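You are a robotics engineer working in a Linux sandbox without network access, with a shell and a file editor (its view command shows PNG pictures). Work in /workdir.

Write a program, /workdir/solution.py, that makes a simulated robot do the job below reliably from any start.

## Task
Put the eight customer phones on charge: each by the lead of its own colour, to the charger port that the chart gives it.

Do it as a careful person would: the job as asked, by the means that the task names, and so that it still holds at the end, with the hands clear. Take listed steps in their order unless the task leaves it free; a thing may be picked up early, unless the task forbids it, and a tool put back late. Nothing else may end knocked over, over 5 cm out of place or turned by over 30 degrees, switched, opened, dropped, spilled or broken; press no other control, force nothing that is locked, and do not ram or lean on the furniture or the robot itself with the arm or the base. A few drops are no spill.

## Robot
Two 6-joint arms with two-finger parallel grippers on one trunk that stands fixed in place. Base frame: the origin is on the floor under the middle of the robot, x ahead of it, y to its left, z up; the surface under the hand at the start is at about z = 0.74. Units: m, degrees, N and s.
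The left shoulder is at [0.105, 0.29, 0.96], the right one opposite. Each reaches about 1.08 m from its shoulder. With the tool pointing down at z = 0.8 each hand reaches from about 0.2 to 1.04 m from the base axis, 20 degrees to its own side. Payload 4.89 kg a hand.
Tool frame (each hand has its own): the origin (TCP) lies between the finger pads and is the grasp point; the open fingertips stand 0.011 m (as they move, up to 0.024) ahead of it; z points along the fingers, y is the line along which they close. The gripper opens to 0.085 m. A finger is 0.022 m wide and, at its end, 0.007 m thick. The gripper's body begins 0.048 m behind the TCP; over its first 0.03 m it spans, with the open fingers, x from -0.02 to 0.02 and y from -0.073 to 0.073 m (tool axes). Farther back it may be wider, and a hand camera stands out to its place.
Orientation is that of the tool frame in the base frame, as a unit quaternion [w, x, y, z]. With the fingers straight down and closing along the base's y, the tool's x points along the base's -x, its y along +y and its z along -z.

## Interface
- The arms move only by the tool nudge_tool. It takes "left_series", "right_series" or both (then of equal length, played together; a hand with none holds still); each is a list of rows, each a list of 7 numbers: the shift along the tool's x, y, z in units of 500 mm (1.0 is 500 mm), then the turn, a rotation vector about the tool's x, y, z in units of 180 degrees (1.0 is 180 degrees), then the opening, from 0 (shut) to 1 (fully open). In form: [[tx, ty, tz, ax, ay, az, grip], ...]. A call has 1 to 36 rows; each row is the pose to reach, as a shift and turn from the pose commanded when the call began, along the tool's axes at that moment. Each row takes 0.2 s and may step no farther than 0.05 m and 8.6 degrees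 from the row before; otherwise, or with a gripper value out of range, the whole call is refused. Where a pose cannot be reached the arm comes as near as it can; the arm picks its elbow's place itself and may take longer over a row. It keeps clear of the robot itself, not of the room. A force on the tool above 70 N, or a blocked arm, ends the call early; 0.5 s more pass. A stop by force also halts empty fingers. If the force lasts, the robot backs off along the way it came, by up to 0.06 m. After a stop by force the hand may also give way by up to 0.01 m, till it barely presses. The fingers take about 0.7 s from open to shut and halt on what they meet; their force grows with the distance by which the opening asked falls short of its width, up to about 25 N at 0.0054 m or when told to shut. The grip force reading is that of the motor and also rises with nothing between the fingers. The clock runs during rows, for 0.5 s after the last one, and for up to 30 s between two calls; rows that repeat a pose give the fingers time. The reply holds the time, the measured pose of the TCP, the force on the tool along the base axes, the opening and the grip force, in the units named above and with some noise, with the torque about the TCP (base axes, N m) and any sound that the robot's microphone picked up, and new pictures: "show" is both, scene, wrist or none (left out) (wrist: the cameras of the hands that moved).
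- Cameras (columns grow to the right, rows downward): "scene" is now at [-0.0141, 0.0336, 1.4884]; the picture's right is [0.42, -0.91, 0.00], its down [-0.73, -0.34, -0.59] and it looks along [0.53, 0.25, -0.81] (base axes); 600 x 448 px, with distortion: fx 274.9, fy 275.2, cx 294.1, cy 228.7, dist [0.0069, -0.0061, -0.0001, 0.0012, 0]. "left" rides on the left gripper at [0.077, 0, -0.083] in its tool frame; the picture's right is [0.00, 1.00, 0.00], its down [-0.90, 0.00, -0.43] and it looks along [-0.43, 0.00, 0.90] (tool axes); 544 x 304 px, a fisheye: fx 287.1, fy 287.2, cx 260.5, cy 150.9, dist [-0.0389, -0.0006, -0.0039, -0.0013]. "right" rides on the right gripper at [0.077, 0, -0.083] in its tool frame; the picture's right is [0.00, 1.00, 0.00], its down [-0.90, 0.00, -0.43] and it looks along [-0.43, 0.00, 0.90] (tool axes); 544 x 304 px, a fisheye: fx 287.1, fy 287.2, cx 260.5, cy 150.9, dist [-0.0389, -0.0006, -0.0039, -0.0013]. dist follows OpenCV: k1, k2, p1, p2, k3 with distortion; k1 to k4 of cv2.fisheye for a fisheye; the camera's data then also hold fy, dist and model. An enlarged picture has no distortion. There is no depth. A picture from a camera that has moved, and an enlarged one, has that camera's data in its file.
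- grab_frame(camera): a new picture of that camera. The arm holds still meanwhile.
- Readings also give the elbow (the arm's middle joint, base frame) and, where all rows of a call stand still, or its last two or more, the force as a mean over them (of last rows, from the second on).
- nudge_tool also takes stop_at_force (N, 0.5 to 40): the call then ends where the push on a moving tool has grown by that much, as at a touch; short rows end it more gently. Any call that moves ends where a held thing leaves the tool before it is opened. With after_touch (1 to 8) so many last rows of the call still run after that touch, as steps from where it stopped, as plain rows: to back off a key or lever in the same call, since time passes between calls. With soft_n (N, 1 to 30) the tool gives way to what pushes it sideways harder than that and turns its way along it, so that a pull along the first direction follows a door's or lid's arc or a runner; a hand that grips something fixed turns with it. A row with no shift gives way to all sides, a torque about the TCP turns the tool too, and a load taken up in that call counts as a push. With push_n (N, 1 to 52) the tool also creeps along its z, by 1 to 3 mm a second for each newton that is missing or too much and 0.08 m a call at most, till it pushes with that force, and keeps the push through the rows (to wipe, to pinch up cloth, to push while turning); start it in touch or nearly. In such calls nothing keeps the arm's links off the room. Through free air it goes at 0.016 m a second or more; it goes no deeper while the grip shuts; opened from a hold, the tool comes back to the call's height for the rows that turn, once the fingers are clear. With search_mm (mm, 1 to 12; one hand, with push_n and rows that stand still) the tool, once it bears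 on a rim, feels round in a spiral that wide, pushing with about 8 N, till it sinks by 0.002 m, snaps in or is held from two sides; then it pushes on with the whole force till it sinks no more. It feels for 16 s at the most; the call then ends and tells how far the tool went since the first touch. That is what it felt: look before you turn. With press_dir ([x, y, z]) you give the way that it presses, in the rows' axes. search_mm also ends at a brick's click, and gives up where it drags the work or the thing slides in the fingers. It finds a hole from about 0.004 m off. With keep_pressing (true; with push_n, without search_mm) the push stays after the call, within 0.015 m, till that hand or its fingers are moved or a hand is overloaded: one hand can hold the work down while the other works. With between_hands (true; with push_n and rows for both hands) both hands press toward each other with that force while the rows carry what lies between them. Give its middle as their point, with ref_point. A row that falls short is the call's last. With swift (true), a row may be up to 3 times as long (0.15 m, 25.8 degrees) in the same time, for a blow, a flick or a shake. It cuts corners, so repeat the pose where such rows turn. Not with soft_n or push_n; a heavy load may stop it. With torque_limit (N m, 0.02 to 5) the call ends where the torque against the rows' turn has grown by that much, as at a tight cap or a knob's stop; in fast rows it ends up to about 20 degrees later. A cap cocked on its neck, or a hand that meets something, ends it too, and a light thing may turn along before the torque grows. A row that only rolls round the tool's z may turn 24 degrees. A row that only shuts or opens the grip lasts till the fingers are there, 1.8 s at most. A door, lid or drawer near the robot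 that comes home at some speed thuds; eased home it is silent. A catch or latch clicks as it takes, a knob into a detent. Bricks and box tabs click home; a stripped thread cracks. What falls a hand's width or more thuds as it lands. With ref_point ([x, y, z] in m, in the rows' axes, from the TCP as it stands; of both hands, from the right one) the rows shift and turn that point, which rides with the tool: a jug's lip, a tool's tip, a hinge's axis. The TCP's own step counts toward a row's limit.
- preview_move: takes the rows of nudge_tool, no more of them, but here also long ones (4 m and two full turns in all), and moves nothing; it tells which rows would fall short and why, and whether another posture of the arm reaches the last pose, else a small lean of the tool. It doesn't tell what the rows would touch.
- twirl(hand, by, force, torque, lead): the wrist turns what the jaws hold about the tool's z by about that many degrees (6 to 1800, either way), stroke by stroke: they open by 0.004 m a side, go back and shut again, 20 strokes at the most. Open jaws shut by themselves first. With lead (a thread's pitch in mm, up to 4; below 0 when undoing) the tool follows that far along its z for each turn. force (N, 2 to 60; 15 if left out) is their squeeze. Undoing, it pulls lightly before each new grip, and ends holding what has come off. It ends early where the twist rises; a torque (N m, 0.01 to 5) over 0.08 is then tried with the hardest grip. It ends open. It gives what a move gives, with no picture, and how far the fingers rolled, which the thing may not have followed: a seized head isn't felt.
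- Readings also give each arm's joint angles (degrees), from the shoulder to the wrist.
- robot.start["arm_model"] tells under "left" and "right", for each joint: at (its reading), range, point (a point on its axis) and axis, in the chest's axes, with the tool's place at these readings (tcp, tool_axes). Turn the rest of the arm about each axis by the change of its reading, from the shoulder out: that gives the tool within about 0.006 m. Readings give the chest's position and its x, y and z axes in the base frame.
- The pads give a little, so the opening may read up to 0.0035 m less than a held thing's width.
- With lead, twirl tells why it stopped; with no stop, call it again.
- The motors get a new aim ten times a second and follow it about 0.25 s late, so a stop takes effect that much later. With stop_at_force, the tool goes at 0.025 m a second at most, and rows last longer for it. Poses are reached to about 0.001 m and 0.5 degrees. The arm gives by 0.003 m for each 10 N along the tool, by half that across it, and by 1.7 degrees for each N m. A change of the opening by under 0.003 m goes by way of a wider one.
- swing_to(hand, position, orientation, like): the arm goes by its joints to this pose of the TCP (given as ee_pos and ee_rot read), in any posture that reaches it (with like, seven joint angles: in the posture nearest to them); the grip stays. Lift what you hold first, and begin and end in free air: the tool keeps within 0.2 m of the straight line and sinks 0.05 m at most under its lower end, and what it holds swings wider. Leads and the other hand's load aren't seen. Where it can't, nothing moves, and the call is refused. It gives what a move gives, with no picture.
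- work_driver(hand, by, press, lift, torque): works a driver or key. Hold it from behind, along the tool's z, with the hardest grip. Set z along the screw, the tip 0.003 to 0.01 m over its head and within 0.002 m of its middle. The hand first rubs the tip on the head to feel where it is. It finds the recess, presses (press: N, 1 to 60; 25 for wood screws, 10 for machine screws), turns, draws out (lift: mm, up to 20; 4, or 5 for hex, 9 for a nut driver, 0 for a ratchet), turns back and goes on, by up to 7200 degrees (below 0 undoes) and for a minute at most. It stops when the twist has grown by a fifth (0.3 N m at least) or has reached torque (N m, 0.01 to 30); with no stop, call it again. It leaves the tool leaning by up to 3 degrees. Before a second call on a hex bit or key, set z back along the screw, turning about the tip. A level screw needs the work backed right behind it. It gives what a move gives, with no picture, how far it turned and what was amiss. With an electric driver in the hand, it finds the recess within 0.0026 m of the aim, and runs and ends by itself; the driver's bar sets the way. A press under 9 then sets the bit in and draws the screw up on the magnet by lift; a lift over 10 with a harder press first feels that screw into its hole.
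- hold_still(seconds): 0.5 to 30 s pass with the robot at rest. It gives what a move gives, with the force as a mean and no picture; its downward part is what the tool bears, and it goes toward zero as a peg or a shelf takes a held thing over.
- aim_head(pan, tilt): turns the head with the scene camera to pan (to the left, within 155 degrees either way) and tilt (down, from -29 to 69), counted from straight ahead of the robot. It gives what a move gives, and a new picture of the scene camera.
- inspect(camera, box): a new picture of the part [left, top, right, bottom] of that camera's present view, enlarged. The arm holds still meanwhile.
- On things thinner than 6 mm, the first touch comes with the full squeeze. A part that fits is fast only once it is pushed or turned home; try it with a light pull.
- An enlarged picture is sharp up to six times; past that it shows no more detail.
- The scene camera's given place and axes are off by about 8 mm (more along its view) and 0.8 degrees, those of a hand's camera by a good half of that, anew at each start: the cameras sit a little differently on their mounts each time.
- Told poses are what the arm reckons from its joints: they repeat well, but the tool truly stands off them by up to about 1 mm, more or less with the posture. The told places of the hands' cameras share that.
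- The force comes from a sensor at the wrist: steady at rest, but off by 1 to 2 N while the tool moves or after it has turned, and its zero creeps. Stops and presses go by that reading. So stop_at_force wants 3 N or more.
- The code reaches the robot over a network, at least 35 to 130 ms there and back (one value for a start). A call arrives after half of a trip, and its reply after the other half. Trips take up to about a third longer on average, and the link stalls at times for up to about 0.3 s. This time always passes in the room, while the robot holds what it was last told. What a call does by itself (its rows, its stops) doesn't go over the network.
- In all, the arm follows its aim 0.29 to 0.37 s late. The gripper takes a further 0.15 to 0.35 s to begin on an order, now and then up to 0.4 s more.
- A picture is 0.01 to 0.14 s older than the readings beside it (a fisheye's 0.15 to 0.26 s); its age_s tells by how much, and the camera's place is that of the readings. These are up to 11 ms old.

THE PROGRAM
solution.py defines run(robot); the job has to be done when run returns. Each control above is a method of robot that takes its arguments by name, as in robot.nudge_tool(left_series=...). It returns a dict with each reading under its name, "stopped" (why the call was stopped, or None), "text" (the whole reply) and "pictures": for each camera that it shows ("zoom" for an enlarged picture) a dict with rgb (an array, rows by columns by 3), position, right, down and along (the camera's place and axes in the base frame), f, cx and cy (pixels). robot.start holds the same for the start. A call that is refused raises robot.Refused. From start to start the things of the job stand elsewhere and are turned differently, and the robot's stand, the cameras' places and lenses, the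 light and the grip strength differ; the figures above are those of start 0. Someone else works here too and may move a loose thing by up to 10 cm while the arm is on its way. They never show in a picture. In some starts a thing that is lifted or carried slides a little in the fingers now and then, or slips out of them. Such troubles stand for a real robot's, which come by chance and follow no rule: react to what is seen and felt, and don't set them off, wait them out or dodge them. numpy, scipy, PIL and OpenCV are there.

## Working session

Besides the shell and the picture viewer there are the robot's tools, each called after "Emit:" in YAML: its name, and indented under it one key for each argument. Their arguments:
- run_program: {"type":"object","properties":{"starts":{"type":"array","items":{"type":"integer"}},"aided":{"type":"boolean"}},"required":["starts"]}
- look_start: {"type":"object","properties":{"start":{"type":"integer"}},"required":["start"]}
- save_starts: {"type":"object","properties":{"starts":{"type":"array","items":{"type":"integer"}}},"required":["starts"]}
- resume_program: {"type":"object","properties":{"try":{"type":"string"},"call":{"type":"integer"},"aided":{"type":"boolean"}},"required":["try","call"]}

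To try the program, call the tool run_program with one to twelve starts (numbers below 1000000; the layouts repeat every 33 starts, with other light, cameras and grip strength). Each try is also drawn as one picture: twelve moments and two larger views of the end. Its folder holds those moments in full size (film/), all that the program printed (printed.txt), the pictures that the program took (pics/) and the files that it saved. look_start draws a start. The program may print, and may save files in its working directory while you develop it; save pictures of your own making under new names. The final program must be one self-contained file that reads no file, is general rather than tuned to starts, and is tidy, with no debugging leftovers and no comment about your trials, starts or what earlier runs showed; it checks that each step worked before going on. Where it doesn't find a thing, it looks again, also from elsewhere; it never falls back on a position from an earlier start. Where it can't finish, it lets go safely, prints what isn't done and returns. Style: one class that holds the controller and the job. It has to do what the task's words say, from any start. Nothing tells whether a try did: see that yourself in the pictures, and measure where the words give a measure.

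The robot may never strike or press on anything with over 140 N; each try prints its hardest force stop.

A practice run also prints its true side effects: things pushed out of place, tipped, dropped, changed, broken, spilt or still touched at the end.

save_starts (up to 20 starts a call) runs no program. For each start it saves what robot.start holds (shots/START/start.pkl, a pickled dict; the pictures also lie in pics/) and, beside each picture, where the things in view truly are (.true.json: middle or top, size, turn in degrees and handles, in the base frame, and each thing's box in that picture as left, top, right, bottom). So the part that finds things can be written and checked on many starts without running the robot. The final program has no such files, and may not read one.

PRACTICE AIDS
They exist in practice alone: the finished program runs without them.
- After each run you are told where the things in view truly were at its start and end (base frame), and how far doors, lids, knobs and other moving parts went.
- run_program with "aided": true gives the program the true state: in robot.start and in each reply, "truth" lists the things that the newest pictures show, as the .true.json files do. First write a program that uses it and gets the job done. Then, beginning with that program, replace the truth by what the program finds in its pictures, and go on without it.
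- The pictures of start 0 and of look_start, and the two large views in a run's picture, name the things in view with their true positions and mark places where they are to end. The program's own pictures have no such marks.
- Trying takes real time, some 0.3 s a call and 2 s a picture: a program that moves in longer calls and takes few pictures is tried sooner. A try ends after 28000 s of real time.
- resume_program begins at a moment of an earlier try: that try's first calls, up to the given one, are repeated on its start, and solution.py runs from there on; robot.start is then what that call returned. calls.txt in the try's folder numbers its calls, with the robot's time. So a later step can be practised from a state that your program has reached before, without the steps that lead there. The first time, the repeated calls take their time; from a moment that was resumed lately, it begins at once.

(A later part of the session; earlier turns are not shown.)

```bash
cd /workdir; cat src/c_plug.py src/d_grip.py
```

```text
def colour_table():
    """Sample tints, taken against the wood, with their labels: 0 for the background."""
    def light(rgb):
        return (np.array(rgb, float) / 255) ** 2.2

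    wood, rows = light(WOOD), []
    for shade in (0.08, 0.15, 0.3, 0.5, 0.7, 1.0, 1.4):
        grain = [(160, 112, 76), (138, 100, 76)] if shade <= 1 else []
        rows += [(0, shade * (light(rgb) + sheen)) for sheen in (0, 0.06)
                 for rgb in (WOOD, (160, 124, 78), *grain)]
    rows += [(0, light(np.array(cast) * grey)) for grey in (8, 20, 35, 55, 80, 105)
             for cast in ((1, 1, 1), (0.92, 1, 1.15), (1.15, 1, 0.88))]
    for label, (name, colour) in enumerate(COLOURS.items(), 1):
        fringe, *shares = (0.08, 0.3, 0.6, 1) if name == "white" else (0.25, 0.7, 1)
        rows += [(0, shade * (fringe * light(colour.rgb) + (1 - fringe) * wood)) for shade in (0.6, 1)]
        rows += [(label, shade * (share * light(colour.rgb) + (1 - share) * wood + sheen))
                 for shade, share, sheen in product((0.35, 0.5, 0.7, 1, 1.4), shares, (0, 0.05))]
        rows += [(label, light(rgb)) for rgb in GLOSS_AND_SHADE.get(name, ())]
    tints = tint(255 * np.array([value for _, value in rows]) ** (1 / 2.2)) - tint(WOOD)
    cells = grid(*[np.arange(-TINT_CELLS, TINT_CELLS) + 0.5] * 3) * TINT_STEP
    nearest = cKDTree(tints * [1, 1, 0.5]).query(cells * [1, 1, 0.5])[1]
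    return np.array([label for label, _ in rows], np.uint8)[nearest].reshape((2 * TINT_CELLS,) * 3)


TINT_CELLS, TINT_STEP = 40, np.array([0.04, 0.04, 0.06])


def label_colours(view, table):
    """For each pixel the number of its lead colour, from 1, or 0."""
    overexposed = np.float32(view.rgb > 250)
    tints = tint(cv2.GaussianBlur(view.rgb + 15 * overexposed, (0, 0), 0.8))
    wood, desk = tint(WOOD), ~view.hidden | (view.hidden.mean() > 0.95)
    for reach in (0.3, 0.2, 0.15):
        like = desk & (np.linalg.norm(tints[..., :2] - wood[:2], axis=-1) < reach)
        like &= tints[..., 2] > np.percentile(tints[desk, 2], 75) - 0.7
        if like.mean() < 0.02:
            return np.zeros(like.shape, np.uint8)
        wood = np.median(tints[like], 0)
    small = cv2.resize(np.dstack([(tints - wood) * like[..., None], like]).astype(np.float32),
                       (32, 32), interpolation=cv2.INTER_AREA)
    small = cv2.GaussianBlur(small, (0, 0), 2.5)
    tints -= wood + cv2.resize(small[..., :3] / (small[..., 3:] + 0.01), like.shape[::-1])
    cells = np.clip(np.floor(tints / TINT_STEP) + TINT_CELLS, 0, 2 * TINT_CELLS - 1).astype(int)
    return cv2.medianBlur(table[cells[..., 0], cells[..., 1], cells[..., 2]], 3)


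def colour_mask(view, label, point):
    """1 where the picture shows that colour, with soft edges at the scale of the point."""
    per_mm = pixels_per_mm(view, point)
    kernel = cv2.getStructuringElement(cv2.MORPH_ELLIPSE, (2 * round(1.2 * per_mm) + 1,) * 2)
    mask = cv2.morphologyEx((view.labels == label).astype(np.uint8), cv2.MORPH_CLOSE, kernel)
    mask = np.where(view.hidden, 0.4, mask * (view.labels > 0))
    return cv2.GaussianBlur(mask.astype(np.float32), (0, 0), 0.6 * per_mm)


def ring(x, width, thick, corner):
    """Points round a rounded rectangle that stands across the plug at x."""
    angle = np.radians(np.arange(0, 360, 90)[:, None] + np.linspace(0.01, 89.99, 7)).ravel()
    cos, sin = np.cos(angle), np.sin(angle)
    return np.stack([np.full_like(cos, x), np.sign(cos) * (width / 2 - corner) + corner * cos,
                     np.sign(sin) * (thick / 2 - corner) + corner * sin], -1)


def plug_parts(shape):
    """The corner points of the body, the sleeve, the first bit of cable and the metal tip."""
    def rod(*stations):
        return np.vstack([ring(x, 2 * r, 2 * r, r) for x, r in stations])

    bevel, end = 0.5 * MM, -shape.length - SLEEVE.length
    body = np.vstack([ring(x, shape.width - 2 * cut, shape.thick - 2 * cut, shape.round - cut)
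                      for x, cut in ((0, bevel), (-bevel, 0),
                                     (bevel - shape.length, 0), (-shape.length, bevel))])
    return (body, rod((-shape.length, SLEEVE.wide), (end, SLEEVE.narrow)),
            rod((end + MM, CABLE.width), (end - 8 * MM, CABLE.width)),
            np.vstack([ring(*section) for section in shape.tip]))


def about_middle(frames, shape, six):
    """Plug poses shifted along their own axes and turned about the middle of the body."""
    return frames @ pose([-shape.length / 2, 0, 0]) @ twist(six) @ pose([shape.length / 2, 0, 0])


def plug_outline(view, shape, frame):
    """Points of the plug (own frame) on its outline, and outward normals in pixels.

    The shiny tip counts only where the view is of a held plug, whose flanks the pads hide.
    """
    parts = plug_parts(shape)
    pixels = [project(view, out_of(frame, part)).astype(np.float32) for part in parts]
    hulls = [cv2.convexHull(part, returnPoints=False)[:, 0] for part in pixels]
    eye = into(frame, view.frame[:3, 3])
    per_mm = pixels_per_mm(view, frame[:3, 3])
    hiding = [(0, (1, 2, 3) if eye[0] > 0 else (1, 2)), (1, (0, 2)), (3, (0,))]
    points, normals = [], []
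    for own, others in hiding if view.pads else hiding[:2]:
        loop = np.append(hulls[own], hulls[own][0])
        sides = np.diff(pixels[own][loop], axis=0)
        run = np.append(0, np.cumsum(np.linalg.norm(sides, axis=1)))
        marks = np.arange(0.01, run[-1], 0.7 * per_mm)
        spots = np.stack([np.interp(marks, run, c) for c in parts[own][loop].T], -1)
        free = np.array([all(cv2.pointPolygonTest(pixels[k][hulls[k]], tuple(p), True) < -0.4 * per_mm
                             for k in others) for p in project(view, out_of(frame, spots))])
        if view.pads and own == 0:
            free &= abs(into(view.pads.tool, out_of(frame, spots))[:, 1]) < view.pads.gap / 2 - 1.2 * MM
        points.append(spots[free])
        normals.append(unit(sides[np.searchsorted(run, marks[free]) - 1][:, ::-1] * [1, -1]))
    return np.vstack(points), np.vstack(normals)


def plug_likeness(views, masks, shape, frames):
    """How well plug poses match the masks of its colour: 1 at best."""
    score, place, axis = 0.0, frames[:, :3, 3], frames[:, :3, 0]
    for view, mask in zip(views, masks):
        rim = max(1.1, 2.2 / pixels_per_mm(view, place[0])) * MM
        sight = unit(place - view.frame[:3, 3])
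        across = unit(np.cross(axis, sight))

        def reach(way):
            return (abs((way * frames[:, :3, 1]).sum(1)) * (shape.width / 2 - shape.round)
                    + abs((way * frames[:, :3, 2]).sum(1)) * (shape.thick / 2 - shape.round)
                    + shape.round)

        half, slant = reach(across), np.minimum(abs((axis * sight).sum(1)), 0.9)
        end = (reach(np.cross(axis, across)) * slant + rim) / np.sqrt(1 - slant ** 2)
        rear, zero = -shape.length, 0 * half
        stations = np.linspace(-MM, rear + MM, 5)
        inner = [(x + zero, s * (half - MM)) for x in stations for s in (-1, -0.5, 0.5, 1)]
        inner += [(rear - x * MM + zero, zero) for x in (3, 5, 7, 9, 11)]
        outer = [(x + zero, s * (half + rim)) for x in stations for s in (-1, 1)]
        outer += [(end + shape.pale * shape.tip[-1, 0], s * half) for s in (-0.6, -0.2, 0.2, 0.6)]
        outer += [(end + MM, s * (half - 0.5 * MM)) for s in (-1, 1)]
        outer += [(rear - end - x * MM, s * (SLEEVE.wide + rim) + zero)
                  for x in (0, 1.5, 4) for s in (-1, 1)]
        for sign, spots in ((1, inner), (-1, outer)):
            points = np.array([place + x[:, None] * axis + y[:, None] * across for x, y in spots])
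            score = score + sign * sample(mask, project(view, points)).mean(0)
    return score / len(views)


def search_plug(views, masks, shape, guess, spread, random):
    """The best matching pose near a guess; spread is along and about the plug's own axes."""
    best, body = guess[None], plug_parts(shape)[0][::3]
    for scale in (1.0, 0.7, 0.5, 0.35, 0.25, 0.17, 0.1, 0.05):
        tries = np.vstack([best, about_middle(best[random.integers(len(best), size=1200)], shape,
                                              random.normal(size=(1200, 6)) * spread * scale)])
        lowest = carried(tries, body)[..., 2].min(1)
        score = (plug_likeness(views, masks, shape, tries) - 0.25 * tries[:, 2, 0] ** 2
                 - np.maximum(-30 * (lowest + MM), np.minimum(4 * abs(lowest), 0.06)))
        best = tries[np.argsort(-score)[:25]]
    return best[0], score.max()


def spot_plugs(view, label, shape, random):
    """The likeliest poses of such a plug on the desk, each with its likeness."""
    middle = on_level(view, np.array(view.labels.shape[::-1]) / 2, 0.0)
    mask, per_mm = colour_mask(view, label, middle), pixels_per_mm(view, middle)
    depth = cv2.distanceTransform((mask > 0.5).astype(np.uint8), cv2.DIST_L2, 5) / per_mm
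    pixels = np.argwhere((depth > 3) & (depth > cv2.dilate(depth, np.ones((5, 5))) - 0.7))[:, ::-1]
    if not len(pixels):
        return []
    places = on_level(view, random.permutation(pixels)[:300], 5 * MM)
    rots = turned(np.arange(0, 360, 15)[:, None], 0, np.array([0, 90])).reshape(-1, 3, 3)
    frames = (pose(places[:, None], rots) @ pose([shape.length / 2, 0, 0])).reshape(-1, 4, 4)
    score, found = plug_likeness([view], [mask], shape, frames), []
    while len(found) < 3 and score.max() > 0.4:
        plug, likeness = search_plug([view], [mask], shape, frames[score.argmax()],
                                     np.array([2 * MM, MM, MM, 0.1, 0.07, 0.07]), random)
        yaw, _, roll = Rotation.from_matrix(plug[:3, :3]).as_euler("ZYX", degrees=True)
        middle = on_level(view, project(view, out_of(plug, [-shape.length / 2, 0, 0])), 5 * MM)
        found.append((likeness, pose(middle, turned(yaw, 0, 90 * round(roll / 90)))
                      @ pose([shape.length / 2, 0, 0])))
        for spot in (places[score.argmax() // len(rots)], middle):
            score[np.repeat(np.linalg.norm(places - spot, axis=1), len(rots)) < 0.016] = 0
    return found


def trace_lead(view, label):
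    """The places on the desk that the largest patch of this colour covers; none if it is small."""
    mask = cv2.morphologyEx((view.labels == label).astype(np.uint8), cv2.MORPH_OPEN, np.ones((2, 2)))
    patches = cv2.connectedComponents(cv2.dilate(mask, np.ones((15, 15))))[1] * mask
    largest = 1 + np.bincount(patches.ravel(), minlength=2)[1:].argmax()
    places = on_level(view, np.argwhere(patches == largest)[:, ::-1], CABLE.round)
    if len(places) and len(places) > 200 * pixels_per_mm(view, places[0]) ** 2:
        return places
    return places[:0]


def straight_stretches(places, random):
    """Poses, as of plugs, of straight bits of cable; first single strands that are near a plug."""
    tree, found = cKDTree(places), []
    plug = places[tree.query_ball_point(places, 6 * MM, return_length=True).argmax()]
    for place in random.permutation(places)[:60]:
        near = places[tree.query_ball_point(place, 0.014)]
        _, spread, axes = np.linalg.svd((near - near.mean(0)) / np.sqrt(len(near)), False)
        if spread[0] > 7 * MM and spread[1] < 3 * MM and np.linalg.norm(place - plug) > 0.04:
            frame = pose(near.mean(0), turned(bearing_of(axes[0]))) @ pose([CABLE.length / 2, 0, 0])
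            found.append(((spread[1] > 2.1 * MM) + np.linalg.norm(place - plug), frame))
    return [frame for _, frame in sorted(found, key=lambda stretch: stretch[0])]


def edge_offsets(view, pixels, normals, reach):
    """For each outline point, how far out the nearest strong edge lies and how strong it is."""
    steps = np.arange(-reach - 2, reach + 2.1, 0.5)
    along = normals[:, ::-1] * [1, -1]
    lines = pixels[:, None] + steps[:, None] * normals[:, None]
    profile = sum(sample(view.rgb, lines + s * along[:, None]) for s in (-1.5, 0, 1.5)) / 3
    slope = ndimage.gaussian_filter1d(profile, 1.8, axis=1, order=1)
    grey = slope.mean(-1, keepdims=True)
    strength = np.linalg.norm(grey + 2 * (slope - grey), axis=-1)
    peaks = (strength[:, 1:-1] >= strength[:, :-2]) & (strength[:, 1:-1] > strength[:, 2:])
    pick = 1 + (peaks * np.sqrt(strength[:, 1:-1]) * np.exp(-(steps[1:-1] / reach) ** 2)).argmax(1)
    before, at, after = (strength[np.arange(len(pick)), pick + k] for k in (-1, 0, 1))
    fine = np.clip((after - before) / np.maximum(2 * at - before - after, 1e-6) / 2, -1, 1)
    return steps[pick] + 0.5 * fine, at * peaks.any(1)


def fit_plug(views, shape, guess, spread, reaches=(1.5, 0.9, 0.5, 0.35)):
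    """Draws the plug's outline onto the edges. Gives the pose and the share that lies on one."""
    def placed(six):
        return about_middle(guess, shape, six[:6] * spread)

    def misses(unknowns):
        frame, slack = placed(unknowns), 0.12 * unknowns[6:].reshape(-1, 2)
        return np.concatenate([
            (((project(view, out_of(frame, points)) - edge) / per_mm + shift) * normals).sum(1)
            for view, shift, (points, edge, normals, per_mm) in zip(views, slack, seen)])

    eye = np.eye(6 + 2 * len(views))
    unknowns = 0 * eye[0]
    for reach in reaches:
        seen, weights, frame = [], [], placed(unknowns)
        for view in views:
            points, normals = plug_outline(view, shape, frame)
            pixels = project(view, out_of(frame, points))
            per_mm = pixels_per_mm(view, frame[:3, 3])
            offset, strength = edge_offsets(view, pixels, normals, max(reach * per_mm, 2.0))
            seen.append((points, pixels + offset[:, None] * normals, normals, per_mm))
            weights.append(np.minimum(strength / 4, 1) * in_picture(view, pixels, reach * per_mm + 3))
        weights = np.concatenate(weights)
        for _ in range(4):
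            miss = misses(unknowns)
            slopes = np.stack([misses(unknowns + 0.01 * e) - miss for e in eye], 1) / 0.01
            trust = slopes.T * weights / (1 + (miss / (0.2 * reach)) ** 2) / 0.15 ** 2
            unknowns = unknowns - np.linalg.solve(trust @ slopes + eye, trust @ miss + unknowns)
    return placed(unknowns), np.mean(np.exp(-(misses(unknowns) / 0.2) ** 2) * (weights > 0.3))


def measure_plug(views, label, shape, guess, random):
    """The pose of a plug that lies near the guess, and the share of its outline that is seen."""
    masks = [colour_mask(view, label, guess[:3, 3]) for view in views]
    spread = np.array([5 * MM, 5 * MM, 5 * MM, 0.5, 0.2, 0.25])
    rough, likeness = max(
        (search_plug(views, masks, shape, about_middle(guess, shape, [0, 0, 0, 0, 0, turn]),
                     spread * wider, random) for turn, wider in ((0, 1), (0, 2.5), (np.pi, 1.5))),
        key=lambda found: found[1])
    if likeness < 0.5:
        return rough, 0.0
    return max((fit_plug(views, shape, rough @ pose(rot=turned(roll=roll)), spread)
                for roll in (0, -25, 25, -50, 50, 90)), key=lambda found: found[1])


def spot_socket(view, place, shape):
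    """A phone's socket near this place: an even patch in an even case. None if it is hidden."""
    _, length, width, corner = shape.tip[0]
    hole, case = (np.vstack([ring(0, length + more, width + more, max(corner + more / 2, 0))
                             for more in sizes])[:, [1, 2, 0]]
                  for sizes in ((-2 * MM, -0.5 * MM), (3.2 * MM, 4 * MM)))
    places = place + grid(np.arange(-10, 10.1, 0.25), np.arange(-5, 5.1, 0.25), [0]) * MM
    tints = tint(cv2.GaussianBlur(view.rgb, (0, 0), 0.25 * pixels_per_mm(view, place)))
    inner, outer = (sample(tints, project(view, places[:, None] + part)) for part in (hole, case))
    uneven = sum(np.linalg.norm(part - part.mean(1, keepdims=True), axis=-1).mean(1)
                 for part in (inner, outer))
    score = np.linalg.norm(inner.mean(1) - outer.mean(1), axis=-1) - 2 * uneven
    return places[score > 0.93 * score.max()].mean(0) if score.max() > 0.15 else None


def standing_share(view, end):
    """How much of the place of a seated plug shows the lead's colour, its phone left aside."""
    heights, known = (3, 12), np.ones(view.colours.shape, np.float32)
    if end.name == "phone":
        phone = box_at(end.socket, COLOURS[end.colour].half, 7 * MM, 0.1, 0)
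        heights, known = (10, 25), known * ~hidden_pixels(view, [box_corners(phone)])
    across = unit(np.cross(end.socket - view.frame[:3, 3], UP))
    points = end.socket + MM * grid(np.linspace(-2.5, 2.5, 5), np.linspace(*heights, 8)) @ [across, UP]
    pixels = project(view, points + np.arange(-4, 5)[:, None, None] * MM * across)
    return np.max(sample(known * (view.colours == end.label), pixels).mean(1)
                  / np.maximum(sample(known, pixels).mean(1), 0.55))

# ---------------------------------------------------------------- grips

def finger_reach(opening):
    """How far the fingertips stand ahead of the TCP; they swing on links."""
    return FINGER_TIP - 0.057 + np.sqrt(0.057 ** 2 - (opening / 2 - 0.007) ** 2)


def finger_corners(opening):
    reach = opening / 2 + FINGER_THICK
    return grid([-FINGER_HALF, FINGER_HALF], [-reach, reach], [FINGER_TIP])


def breadth(shape, roll):
    """How broad a plug's body is when rolled by so many degrees."""
    sin, cos = abs(np.sin(np.radians(roll))), abs(np.cos(np.radians(roll)))
    return shape.width * cos + shape.thick * sin - 2 * shape.round * np.minimum(sin, cos)


def skew_of(held):
    """The plug's roll between the pads: 0 where they pinch its narrow sides."""
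    return np.degrees(np.arctan2(-held[1, 2], held[1, 1]))


def steady_skew(shape, skew):
    """The nearest roll at which the pads lie on two flats of the body rather than on corners."""
    if shape.width == shape.thick:
        return skew
    off = (skew - np.array([0, 43, -43, 90]) + 90) % 180 - 90
    return skew - min(off - np.clip(off, [-11, -7, -7, -11], [11, 7, 7, 11]), key=abs)


def squeezed(shape, held, width=None):
    """The hold, with the plug rolled onto the pair of flats that fits pads this far apart."""
    if shape.width == shape.thick:
        return held
    rests, slack = np.array([0, 48, -48, 90]), np.array([15, 5, 5, 2])
    off = (skew_of(held) - rests + 90) % 180 - 90
    misfit = abs(breadth(shape, rests) - width) / MM if width else (0.05, 0, 0, 0)
    best = (misfit + abs(off) / 90).argmin()
    return held @ pose(rot=turned(roll=(np.clip(off, -slack, slack) - off)[best]))


def grips_of(shape, plug, swivel):
    """Ways to pinch a lying plug's body from its sides, as deeply as the desk allows.

    The slope is the tool's angle to the plug. A swivelled tool stands askew over the plug,
    which the closing fingers then turn; they ride over it unless they stand low beside its tip.
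    """
    roll = np.degrees(np.arctan2(plug[2, 1], plug[2, 2]))
    steady, grips = steady_skew(shape, roll), []
    slopes = [slope for slope in SLOPES if not swivel or slope > 66 + 0.6 * abs(swivel)]
    for skew, slope, side in product({roll} if swivel else {roll, steady}, slopes, (1, -1)):
        level = plug @ pose(rot=turned(roll=-skew))
        width, depth = breadth(shape, skew), breadth(shape, skew + 90)
        rot = turned(pitch=90 + slope) @ turned(180 if side > 0 else 0)
        sin, cos = np.sin(np.radians(slope)), abs(np.cos(np.radians(slope)))
        setback = shape.setback + np.clip(slope - 90, 0, 25) / 5 * MM
        end = [-setback - FINGER_HALF * sin, 0, FINGER_HALF * cos - depth / 2 - 2 * MM]
        own = pose(end - FINGER_TIP * rot[:, 2], rot)
        lift = max(0.6 * MM - out_of(level @ own, finger_corners(width + 0.008))[:, 2].min(), 0)
        tool, middle = level @ shifted(own, lift * UP), out_of(plug, [-shape.length / 2, 0, 0])
        grips.append(Record(
            tool=pose(middle, turned(swivel)) @ shifted(tool, -middle),
            held=np.linalg.inv(tool) @ plug, slope=slope, side=side, skew=skew, swivel=swivel,
            width=width + 0.026 * abs(np.sin(np.radians(swivel))),
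            flaw=max(lift / MM - 2.6, 0) + abs(skew - steady) / 4 + abs(swivel) / 10))
    return grips


def hovering(tool):
    """The pose from which a grip is looked over and approached."""
    return shifted(tool, 0.018 * UP) @ pose([0, 0, -0.032])


def backed_off(tool):
    """The pose in which the open fingers are clear of a seated plug."""
    return tool @ pose([0, 0, -0.04])


def tightness(room):
    """The cost of a pose that eats into the safety margin."""
    return np.where(room < -2 * MM, np.inf, np.maximum(1 - room / MM, 0))


def nearness(frames, frame):
    """1 for the same pose, fading over some 15 degrees or 3 cm."""
    return np.exp(-((frames - frame) ** 2 @ [8, 8, 8, 1000]).sum(-1))


def finger_gap(views, grip):
    """The share of the fingers' way that other things cover, and the gap a side that is best."""
    bare = [((view.labels == 0) & ~view.hidden).astype(np.float32) for view in views]
    options = []
    for gap in (7 * MM, 4 * MM, 2.2 * MM):
        across = grip.width / 2 + np.arange(1.6 * MM, gap + FINGER_THICK + MM, MM)
        spots = out_of(grip.tool, grid(np.linspace(-FINGER_HALF, FINGER_HALF, 12),
                                       [*across, *-across], FINGER_TIP - np.arange(4) * 2 * MM))
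        spots = spots[spots[:, 2] < spots[:, 2].min() + 4 * MM] * [1, 1, 0] + 2 * MM * UP
        free = [sample(image, project(view, spots)) for view, image in zip(views, bare)]
        options.append((np.mean(np.max(free or [1], 0) < 0.5), gap))
    return min(options, key=lambda option: option[0] - option[1])
```

```bash
cd /workdir; sed -n 1,520p src/e_main.py
```

```text
class PhoneCharger:
    """The robot's controller and the job. Poses are in the station's frame unless named told."""

    def __init__(self, robot):
        self.robot, self.reading = robot, robot.start
        self.lenses = dict(robot.start["pictures"])
        self.random = np.random.default_rng(0)
        self.table = colour_table()
        self.aim = {hand: self.told(hand) for hand in HANDS}
        self.opening = dict.fromkeys(HANDS, FULL_OPENING)
        self.mount = {camera: np.eye(4) for camera in (*HANDS, "scene")}
        self.station = dict(self.mount)
        self.hand, self.calibrated, self.held = "left", [], None
        self.ends, self.surveys, self.riders, self.pops = [], [], set(), 0
        self.attempt, self.failed = np.eye(4), []
        self.troubles = RuntimeError, ValueError, cv2.error, robot.Refused

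    # ------------------------------------------------------------ moving

    def call(self, control, **arguments):
        """Uses a control of the robot, and listens for plugs that come out."""
        reply = getattr(self.robot, control)(**arguments)
        self.pops += "pop" in re.findall(r"\w+", reply["text"])
        return reply

    def told(self, hand):
        w, x, y, z = self.reading[hand + "_ee_rot"]
        return pose(self.reading[hand + "_ee_pos"], Rotation.from_quat([x, y, z, w]).as_matrix())

    def tool(self, hand=None):
        hand = hand or self.hand
        return np.linalg.inv(self.station[hand]) @ self.told(hand)

    def joints(self, hand, frames):
        return inverse(hand, self.station[hand] @ frames)

    def width(self):
        return self.reading[self.hand + "_gripper_width"]

    def force(self):
        return np.array(self.reading[self.hand + "_wrist_force"])

    def play(self, frames, opening=None, **options):
        """Takes the working hand through these poses, one a row. Tells why it stopped, if it did."""
        hand = self.hand
        if opening is not None:
            self.opening[hand] = opening
        frames = self.station[hand] @ np.array(frames)
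        for part in np.array_split(frames, -(-len(frames) // 36)):
            steps = np.linalg.inv(self.aim[hand]) @ part
            rows = np.c_[steps[:, :3, 3] / 0.5,
                         Rotation.from_matrix(steps[:, :3, :3]).as_rotvec() / np.pi,
                         np.full(len(part), self.opening[hand] / FULL_OPENING)]
            self.reading = self.call("nudge_tool", **{hand + "_series": rows.tolist()}, **options)
            told = self.told(hand)
            distance, angle = apart(part[-1], told)
            followed = distance < 0.8 * MM and angle < 0.6 or "stop_at_force" in options
            self.aim[hand] = part[-1] if followed and not self.reading["stopped"] else told
            if self.reading["stopped"]:
                return self.reading["stopped"]
        return None

    def glide(self, *goals, step=0.03, opening=None, **options):
        """A short move along straight lines."""
        frames = [np.linalg.inv(self.station[self.hand]) @ self.aim[self.hand]]
        for goal in goals:
            distance, angle = apart(frames[-1], goal)
            count = int(np.ceil(max(distance / step, angle / 6, 1)))
            share, start = np.arange(1, count + 1)[:, None] / count, frames[-1]
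            turn = Rotation.from_matrix(start[:3, :3].T @ goal[:3, :3]).as_rotvec()
            frames += list(start @ twist(share * np.append(into(start, goal[:3, 3]), turn)))
        return self.play(frames[1:], opening, **options)

    def set_fingers(self, opening):
        self.play([np.linalg.inv(self.station[self.hand]) @ self.aim[self.hand]], opening)

    def phones(self):
        kinds = [COLOURS[end.colour] for end in self.ends if end.name == "phone"]
        return [box_at(slot, kind.half, 0.006, 0, kind.height)
                for slot, kind in zip(SLOTS, kinds or [COLOURS["blue"]] * 8)]

    def seated_plugs(self):
        """Boxes round the seated plugs and round the stiff first stretches of their cables."""
        boxes = []
        for end in (end for end in self.ends if end.seated):
            shape, stiff = end.shape, SLEEVE.length + (0.005 if end.name == "phone" else 0.012)
            halves = abs(end.seats[0, :2, 1:3]) @ [shape.width, shape.thick] / 2
            boxes += [box_at(end.socket, *halves, 0, shape.length),
                      box_at(end.socket, SLEEVE.narrow, SLEEVE.narrow, 0, shape.length + stiff)]
        return boxes

    def loops(self, sway=0):
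        """The box, if any, in which the cables of finished leads arch."""
        across = [either.socket[1] for end in self.ends if end.seated and end.name == "phone"
                  for either in (end, end.other)]
        return [np.add((-0.01, 0.12, min(across), max(across), 0, 0.215), sway)] if across else []

    def room(self, hand, frames, opening, shy=False):
        """For tool poses: the room to spare (negative: it collides), and how deep in the loops.

        A shy hand keeps its fingers and camera out of the loops altogether. Each degree past a
        joint's limit counts as 2 mm.
        """
        joints = self.joints(hand, frames)
        excess = np.degrees(np.maximum(JOINT_LOW - joints, joints - JOINT_HIGH).max(-1))
        within = excess < 10
        room, tangle = np.full(within.shape, -1.0), np.zeros(within.shape)
        if not within.any():
            return room, tangle
        station, balls, other = self.station[hand], tool_balls(opening), HANDS[hand == "left"]
        tool = carried(frames[within], balls[:, :3])
        arm, arm_radii = arm_balls(hand, joints[within])
        arm = into(station, arm)
        moving = np.concatenate([tool[:, 20:], arm[:, :18]], 1)
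        radii = np.append(balls[20:, 3] + 2 * MM, arm_radii[:18] + 0.01)
        rest = self.told(other) if hand == self.hand else pose(PARKED[other], FINGERS_DOWN)
        others, other_radii = arm_balls(other, inverse(other, rest))
        others = into(station, np.vstack([others, out_of(rest, balls[20:, :3])]))
        boxes = [DESK, *WALLS, *FURNITURE, *self.phones(), *self.seated_plugs()]
        hooks = balls[:, 2] > -0.12
        room[within] = np.min([
            (box_distance(tool[:, hooks], shy * self.loops()) - balls[hooks, 3]).min(1),
            np.where(excess[within] > 0, -2 * MM * excess[within], 1),
            (box_distance(tool[:, :20], boxes[1:]) - balls[:20, 3]).min(1),
            tool[:, :20, 2].min(1), (box_distance(moving, boxes) - radii).min(1),
            (box_distance(out_of(station, moving), TRUNK) - radii).min(1),
            ball_distance(moving, radii + 0.02, others, np.append(other_radii, balls[20:, 3])),
            ball_distance(moving[:, :-10], radii[:-10], arm[:, 18:], arm_radii[18:]),
            ball_distance(tool, balls[:, 3] + 0.01, arm[:, 8:15], arm_radii[8:15])], 0)
        for chance, sway in SWAYS:
            depths = balls[:, 3] - box_distance(tool, self.loops(sway))
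            tangle[within] += chance * np.maximum(depths, 0).max(1)
        return room, tangle

    def effort(self, hand, frames, start=None):
        """How far the joints are from the start, in radians."""
        start = self.tool(hand) if start is None else start
        return np.nan_to_num(np.linalg.norm(
            self.joints(hand, frames) - self.joints(hand, start), axis=-1), nan=99)

    def leg(self, start, goal):
        """Poses along a straight line, turning as they would if the joints ran evenly."""
        ends = self.joints(self.hand, np.array([start, goal]))
        count = int(max(apart(start, goal)[0] / 0.011, np.linalg.norm(ends[1] - ends[0]) / 0.03)) + 2
        turns = self.station[self.hand][:3, :3].T @ forward(
            self.hand, np.linspace(*ends, count))[:, :3, :3]
        return pose(np.linspace(start[:3, 3], goal[:3, 3], count), turns)[1:]

    def route(self, start, stops, goal, opening):
        """The cost and poses of a free way by these places; the tool leans there as it must."""
        hand, places = self.hand, [start[:3, 3]]
        for stop in (*stops, goal[:3, 3]):
            pieces = int(np.linalg.norm(stop - places[-1]) / 0.15) + 1 if stops else 1
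            places += list(np.linspace(places[-1], stop, pieces + 1)[1:])
        direct = self.leg(start, goal)[:, :3, :3]
        bearing, lean = grid(range(0, 360, 45), (20, 40, 65)).T
        leans = np.vstack([[np.eye(3)], turned(bearing, lean) @ turned(-bearing)])
        turns = (leans[:, None] @ direct[np.linspace(0, len(direct) - 1, 6).astype(int)])
        layers = [start[None], *(pose(p, turns.reshape(-1, 3, 3)) for p in places[1:-1]), goal[None]]
        joints = [np.nan_to_num(self.joints(hand, layer)) for layer in layers]
        tolls = []
        for k in range(1, len(layers)):
            room, tangle = self.room(hand, layers[k], opening)
            barred = (room < 0) & (k < len(layers) - 1)
            tolls.append(np.where(barred, np.inf, 150 * np.maximum(0.03 - room, 0) + 100 * tangle)
                         + ((joints[k - 1][:, None] - joints[k]) ** 2).sum(-1)
                         / (np.linalg.norm(places[k] - places[k - 1]) + 0.1))
        least = np.full(len(tolls), -MM)
        least[-1] += np.clip(self.room(hand, goal[None], opening)[0][0], -3 * MM, 0)
        least[0] = min(least[0], self.room(hand, start[None], opening)[0][0] - MM)
        for _ in range(8):
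            total, before = np.zeros(1), []
            for toll in tolls:
                before.append((total[:, None] + toll).argmin(0))
                total = (total[:, None] + toll).min(0)
            if np.isinf(total[0]):
                break
            picks = [0]
            for links in reversed(before):
                picks.insert(0, links[picks[0]])
            legs = [self.leg(layers[k][picks[k]], layers[k + 1][picks[k + 1]])
                    for k in range(len(tolls))]
            rooms = [self.room(hand, leg, opening) for leg in legs]
            blocked = [k for k, (room, _) in enumerate(rooms) if room.min() < least[k]]
            if not blocked:
                room, tangle = np.hstack(rooms)
                return len(room) + 300 * (np.maximum(0.012 - room, 0) + tangle).sum(), legs
            for k in blocked:
                near = [np.linalg.norm(joints[j] - joints[j][picks[j]], axis=1) < 0.45
                        for j in (k, k + 1)]
                tolls[k][np.ix_(*near)] = np.inf
        return np.inf, None

    def travel(self, goal, ways=None, opening=None, step=0.047, ranked=False):
        """Moves the working hand by the best of the given ways, or else over what is in its way.

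        Of ranked ways it takes the first that is free.
        """
        start = self.tool()
        if ways is None:
            ways = [[]] + [[np.append(frame[:2, 3], height) for frame in (start, goal)
                            if frame[2, 3] < height] for height in (0.12, 0.3, 0.42)]
            middle = (start[:3, 3] + goal[:3, 3]) / 2
            ways += [[stop] for stop in (middle, start[:3, 3], *self.random.normal(middle, 0.07, (3, 3)))]
        wide = opening or self.width()
        cost, legs = np.inf, None
        for stops in ways:
            if legs is None or not ranked and cost > 1.5 * len(self.leg(start, goal)) + 15:
                cost, legs = min((cost, legs), self.route(start, stops, goal, wide), key=lambda r: r[0])
        if legs is None:
            raise RuntimeError("no free way for the arm")
        rows, last = [start], start
        for leg in legs:
            for frame in leg:
                distance, angle = apart(rows[-1], frame)
                if distance > step or angle > 7.8:
                    rows.append(last)
                last = frame
            rows.append(last)
        stopped = self.play(rows[1:] + 3 * [goal], opening)
        if stopped or apart(self.tool(), goal)[0] > 0.012:
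            raise RuntimeError(f"the arm did not arrive ({stopped or 'it fell short'})")

    def park(self):
        rest = np.linalg.inv(self.station[self.hand]) @ pose(PARKED[self.hand], FINGERS_DOWN)
        if apart(self.tool(), rest)[0] > 0.02:
            self.travel(rest)

    def use(self, hand):
        """Makes this the working hand, with the other one parked."""
        if hand != self.hand:
            self.park()
            self.hand = hand

    # ------------------------------------------------------------ looking

    def look(self, point, radius, camera=None):
        """An enlarged picture of the surroundings of a point."""
        camera = camera or self.hand
        lens, station = self.lenses[camera], self.station[camera]
        eye = view_of(lens).told
        if camera in HANDS:
            eye = self.told(camera) @ HAND_CAMERA
        ray = into(eye @ self.mount[camera], out_of(station, point))
        size = np.array(lens["rgb"].shape[1::-1])
        half = int(np.clip(lens["f"] * np.arctan(radius / np.linalg.norm(ray)), 45, size[1] / 2))
        corner = np.clip(lens_pixel(lens, ray), half, size - half).astype(int) - half
        reply = self.call("inspect", camera=camera, box=np.append(corner, corner + 2 * half).tolist())
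        view = view_of(reply["pictures"]["zoom"])
        view.frame = np.linalg.inv(station) @ view.told @ self.mount[camera]
        return view

    def look_at_desk(self, point, radius):
        """A picture in which the leads' colours are labelled."""
        view = self.look(point, radius)
        solids = [box_corners(box) for box in FURNITURE + self.phones() + self.seated_plugs()]
        solids += [out_of(self.tool(), grid([-0.012, 0.012], [side * self.width() / 2, side * (
            self.width() / 2 + 0.009)], [-0.04, finger_reach(self.width())])) for side in (-1, 1)]
        view.hidden = hidden_pixels(view, solids) | beyond_desk(view)
        view.colours = label_colours(view, self.table)
        view.labels = view.colours * ~view.hidden
        return view

    def viewpoint(self, hand, point, sights, distance, field, then=None):
        """The cost and tool pose of the handiest view of a point along one of these lines."""
        count = 4000
        yaw, bearing = self.random.uniform(-180, 180, (2, count))
        rots = (turned(bearing, 65 * self.random.random(count)) @ turned(yaw) @ FINGERS_DOWN)
        for k, near in enumerate((self.tool(hand), self.tool(hand) if then is None else then)):
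            rots[k::6] = near[:3, :3] @ Rotation.from_rotvec(
                self.random.normal(0, 0.12, rots[k::6, 0].shape)).as_matrix()
        sights = sights[self.random.integers(len(sights), size=count)]
        rays = (sights[:, None] @ rots)[:, 0]
        seen = (abs(rays[:, 0] + 0.3) < field[0]) & (abs(rays[:, 1]) < field[1]) & (rays[:, 2] > 0)
        frames = pose(point - distance * sights - rots @ HAND_CAMERA[:3, 3], rots)[seen]
        room, tangle = self.room(hand, frames, FULL_OPENING, shy=True)
        cost = self.effort(hand, frames) + 80 * tangle + np.where(room < 0.008, np.inf, 0)
        if then is not None:
            cost += 1.2 * self.effort(hand, frames, then)
        return cost.min(), frames[cost.argmin()]

    def sights(self, least, most, bearing=(-180, 180)):
        """Random lines of sight that slant from the vertical by so many degrees."""
        return turned(self.random.uniform(*bearing, 200), -self.random.uniform(least, most, 200)) @ -UP

    def survey(self, spot, slants=((0, 8), (0, 20), (0, 35))):
        """Pictures a part of the desk from above and remembers it."""
        options = []
        for hand, slant in product(self.calibrated, slants):
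            cost, frame = self.viewpoint(hand, spot, self.sights(*slant), 0.4, (0.05, 0.2))
            options.append((cost + slant[1] / 8 + 8 * (hand != self.hand), hand, frame))
        cost, hand, frame = min(options, key=lambda option: option[0])
        if np.isinf(cost):
            return None
        self.use(hand)
        self.travel(frame, opening=FULL_OPENING)
        view = self.look_at_desk(spot, 0.17)
        view.spot = spot
        self.surveys = [view] + [old for old in self.surveys if np.linalg.norm(old.spot - spot) > 0.04]
        return view

    def clutter(self, points, label, surveys=None):
        """For points on the desk: 1 where another lead was last seen, 0 where it was bare."""
        clutter, unseen = np.full(points.shape[:-1], 0.15), np.ones(points.shape[:-1], bool)
        loose = [end.label for end in self.ends if not end.seated and end.label != label]
        for view in surveys or self.surveys:
            pixels = project(view, points * [1, 1, 0])
            shown = unseen & (sample((~view.hidden).astype(np.float32), pixels) > 0.5)
            taken = cv2.morphologyEx(np.isin(view.labels, loose).astype(np.float32),
                                     cv2.MORPH_OPEN, np.ones((2, 2)))
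            clutter[shown] = sample(cv2.dilate(taken, np.ones((19, 19))), pixels)[shown]
            unseen &= ~shown
        clutter[box_distance(points, FURNITURE + WALLS) < 0.005] = 2.0
        return clutter + np.maximum(DESK[0] + 0.05 - points[..., 0], 0) / 0.01

    def find_station(self):
        """Places the station roughly with the head's camera, turning the head if need be."""
        for head in (None, (20, 48), (0, 45), (35, 50)):
            if head:
                self.aim_head(*head)
            station, likeness = find_station(view_of(self.lenses["scene"]))
            if likeness > 0.72:
                self.station = dict.fromkeys(self.station, station)
                return
        raise RuntimeError("the charging station is not in sight")

    def aim_head(self, pan, tilt):
        self.reading = self.call("aim_head", pan=float(pan), tilt=float(tilt))
        self.lenses["scene"] = self.reading["pictures"]["scene"]

    def fingertips(self):
        """For each finger: a picture, its tip in the tool's frame and the pixel that shows it."""
        found = []
        for side in (-1, 1):
            tip = np.array([0, side * self.width() / 2, finger_reach(self.width())])
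            view = self.look(out_of(self.tool(), tip), 0.02)
            view.frame = HAND_CAMERA @ self.mount[self.hand]
            found.append((view, tip, spot_fingertip(view, tip)))
        return found

    def calibrate(self):
        """Fixes the station and the working hand's camera, by the charger's lamps and the fingers."""
        hand, sightings, fingers = self.hand, [], []
        side = 1 if hand == "left" else -1
        wide = [(0, 0.36, 0.17, (0, 15), (-180, 180)), (0, 0.42, 0.2, (10, 30), (-60, 60))]
        close = [(0.06, 0.16, 0.05, (48, 58), (-15, 15)), (0.05, 0.19, 0.06, (35, 45), (50, 75)),
                 (0.06, 0.21, 0.06, (0, 15), (-180, 180)), (0.02, 0.19, 0.06, (30, 45), (-70, -30))]
        for k, (along, distance, radius, slant, bearing) in enumerate(2 * wide + 2 * close):
            if (k < 4) == bool(sightings):
                continue
            point = LAMPS.mean(0) + [0, side * along, 0]
            cost, frame = self.viewpoint(hand, point, self.sights(*slant, bearing), distance,
                                         (0.06, 0.2))
            if np.isinf(cost):
                continue
            self.travel(frame, opening=FULL_OPENING)
            view, station = self.look(point, radius), self.station[hand]
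            view.frame = station @ view.frame
            pixels = find_lamps(view, station[2, 3] + LAMPS[0, 2])
            if not sightings:
                station = match_lamp_row(view, pixels, station)
            if station is None or len(match_lamps(view, pixels, station)[0]) < 2:
                continue
            sightings.append((view, *match_lamps(view, pixels, station)))
            fingers += self.fingertips() if len(sightings) > 2 else []
            enough = len(sightings) > 4
            self.station[hand], self.mount[hand], miss = adjust(
                sightings, fingers if enough else [], station)
            if enough and miss < 0.03 * len(sightings):
                self.calibrated.append(hand)
                for camera in self.station.keys() - self.calibrated:
                    self.station[camera] = self.station[hand]
                return
        raise RuntimeError("the charger's lamps were not made out")

    def read_colours(self, points, radius):
        """The colours of the chart's icons or of the phones, seen from the head."""
        for turn in (0, 12, -12):
            ray = out_of(self.station["scene"], points.mean(0)) - self.lenses["scene"]["position"]
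            if turn or unit(ray) @ self.lenses["scene"]["along"] < 0.9:
                self.aim_head(np.degrees(np.arctan2(ray[1], ray[0])) + turn,
                              np.degrees(np.arcsin(-unit(ray)[2])))
            names, mismatch = name_colours(self.look(points.mean(0), radius, "scene"), points, 0.025)
            if mismatch < 0.45:
                return names
        raise RuntimeError("the colours of the chart or the phones were not made out")

    def read_job(self):
        """Lists both ends of each lead with their sockets, from the left phone to the right."""
        self.ends, chart = [], self.read_colours(ICONS, 0.2)
        for slot, colour in zip(SLOTS, self.read_colours(SLOTS + [-0.028, 0, 0.12], 0.17)):
            kind, label = COLOURS[colour], list(COLOURS).index(colour) + 1
            pair = [Record(colour=colour, label=label, name=name, socket=socket, seated=None,
                           shape=Record(**vars(PLUGS[plug]), pale=colour == "white"), near=None,
                           laid=None, bearings=[],
                           seats=pose(socket, turned(np.array(yaws), 90)))
                    for name, plug, socket, yaws in (
                        ("charger", "usb", PORTS[chart.index(colour)], (0, 180)),
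                        ("phone", kind.plug, slot + kind.height * UP,
                         (90, 270) if kind.plug == "flat" else range(0, 360, 15)))]
            pair[0].other, pair[1].other = pair[1], pair[0]
            self.ends += pair

    def sightings_of(self, end, views):
        """The two likeliest poses of this plug or, if that is loose too, of the lead's other one."""
        found = []
        for view in views:
            spotted = {e.name: [] if e.seated else spot_plugs(view, e.label, e.shape, self.random)
                       for e in (end, end.other)}
            for which in (end, end.other):
                for likeness, plug in spotted[which.name]:
                    doubtful = any(
                        rival > likeness + (0.08 if which.name == "phone" else -0.08)
                        and apart(plug, other)[0] < 0.012 for rival, other in spotted[which.other.name])
                    if likeness > 0.72:
                        found.append((likeness - 0.3 * doubtful - 0.15 * (which is not end), which, plug))
        return [sighting[1:] for sighting in sorted(found, key=lambda sighting: -sighting[0])[:2]]

    def search(self, end):
        """Yields new pictures of where the lead may lie; with the places it covers, if it is central."""
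        near, old = end.near, [view.spot for view in self.surveys]
        trace = max((trace_lead(view, end.label) for view in self.surveys), key=len, default=[])
        if near is None and len(trace):
            near = trace.mean(0)
        likely = end.socket * [1, 2, 0] if near is None else near * [1, 1, 0]
        spots = sorted(SEARCH_SPOTS, key=lambda spot: np.linalg.norm(spot - likely) + 0.3 * any(
            near is None and np.allclose(spot, seen) for seen in old))
        for spot in spots if near is None else [likely, *spots]:
            if end.other.seated and np.linalg.norm((spot - end.other.socket)[:2]) > 0.3:
                continue
            for _ in range(2):
                view = self.survey(spot)
                if view is None:
                    break
                trace = [] if end.other.seated else trace_lead(view, end.label)
                middle = np.mean(trace, 0) * [1, 1, 0] if len(trace) else spot
                central, spot = np.linalg.norm(middle - spot) < 0.05, middle
                yield view, trace if central else []
                if central:
                    break

    def look_past_glare(self, end, view):
        """A slanting picture of a lead, if one can be had: from above a plug may shine like the wood."""
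        trace = trace_lead(view, end.label)
        slanting = self.survey(trace.mean(0) if len(trace) else view.spot, [(28, 38)])
        return [slanting] if slanting else []

    # ------------------------------------------------------------ taking plugs up

    def approach(self, end, held):
        """For each way round: the tool's pose over the socket and with the plug home."""
        home = end.seats @ np.linalg.inv(held)[..., None, :, :]
        back, height = (0.012, 0.19 - end.socket[2]) if end.name == "phone" else (0.025, 0.03)
        return shifted(home, back * unit(home[..., :3, 2] * [-1, -1, 0]) + height * UP), home

    def seat_costs(self, hand, end, held, width):
        """What it costs to plug in with such a hold, for each way round."""
        before, home = self.approach(end, held)
        room, tangle = self.room(hand, np.array([before, home, backed_off(home)]), width + 0.006)
        lean = unit(home[..., :3, 2] * [1, 1, 0])
        awkward = 4 * (1 - lean[..., 0]) if end.name == "charger" else 2 * (1 - lean[..., 1])
        lack = np.maximum(-room.min(0) / MM, 0)
        return np.where(lack > 5, np.inf, 8 * lack + awkward + 20 * tangle.mean(0))

    def choose_grip(self, end, plug, views=(), swivels=(0, 15, 30, 40, 50, 60)):
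        """The best grip on a lying plug; direct if it can be plugged in with that grip."""
        best = None
        for swivel in sorted({*swivels, *(-swivel for swivel in swivels)}, key=abs):
            if best and best.cost < 8 + abs(swivel) / 10:
                break
            grips = grips_of(end.shape, plug, swivel)
            tools, holds = np.array([(grip.tool, squeezed(end.shape, grip.held))
                                     for grip in grips]).swapaxes(0, 1)
            width = max(grip.width for grip in grips)
            for hand in self.calibrated:
                room, tangle = self.room(hand, np.array([tools, hovering(tools)]), width + 0.014, True)
                plugging = np.full(len(grips), np.inf)
                if not swivel and (end.name == "charger" or end.other.seated):
                    plugging = self.seat_costs(hand, end, holds, width).min(1)
                costs = (np.minimum(plugging, 7) + 0.5 * self.effort(hand, tools)
                         + 30 * tangle.max(0) + 2.5 * (hand != self.hand) + tightness(room.min(0))
                         + sum(4 * nearness(tools, failed) for failed in self.failed))
                for grip, cost, direct in zip(grips, costs, plugging < 7):
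                    cost += (grip.flaw + abs(grip.slope - (40 if direct else 85)) / 25
                             + 1.5 * (direct and grip.side < 0))
                    if cost < (best.cost if best else np.inf):
                        crowd, gap = finger_gap(views, grip)
                        if not best or cost + 40 * crowd < best.cost:
                            best = Record(**vars(grip), cost=cost + 40 * crowd, crowd=crowd, end=end,
                                          opening=grip.width + 2 * gap, hand=hand, direct=direct)
        return best

    def line_up(self, end, plug):
        """Measures a plug from close by and ends hovering at it. Gives the grip, or None."""
        views, grip = [], self.choose_grip(end, plug)
        for _ in range(4):
            if grip is None:
                return None
            if grip.hand != self.hand:
                views = []
            self.use(grip.hand)
            self.attempt = grip.tool
            hover, middle = hovering(grip.tool), out_of(plug, [-end.shape.length / 2, 0, 0])
            if not views:
                across = np.cross(middle - (hover @ HAND_CAMERA)[:3, 3], plug[:3, 0])
                sights = self.sights(5, 42)
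                sights = sights[np.argsort(-abs(sights @ across))]
                for count, distance in ((60, 0.2), (100, 0.28)):
                    cost, frame = self.viewpoint(self.hand, middle, sights[:count], distance,
                                                 (0.17, 0.55), hover)
                    if np.isfinite(cost):
                        self.travel(frame, opening=grip.width + 0.024)
                        views.append(self.look_at_desk(middle, 0.04))
                        break
            self.travel(hover, opening=grip.width + 0.014)
            views.append(self.look_at_desk(middle, grip.width / 2 + 0.026))
            plug, share = measure_plug(views[-3:], end.label, end.shape, plug, self.random)
            if share < 0.55 or share < 0.8 and not end.other.seated and share < measure_plug(
                    views[-3:], end.label, end.other.shape, plug, self.random)[1]:
                return None
```

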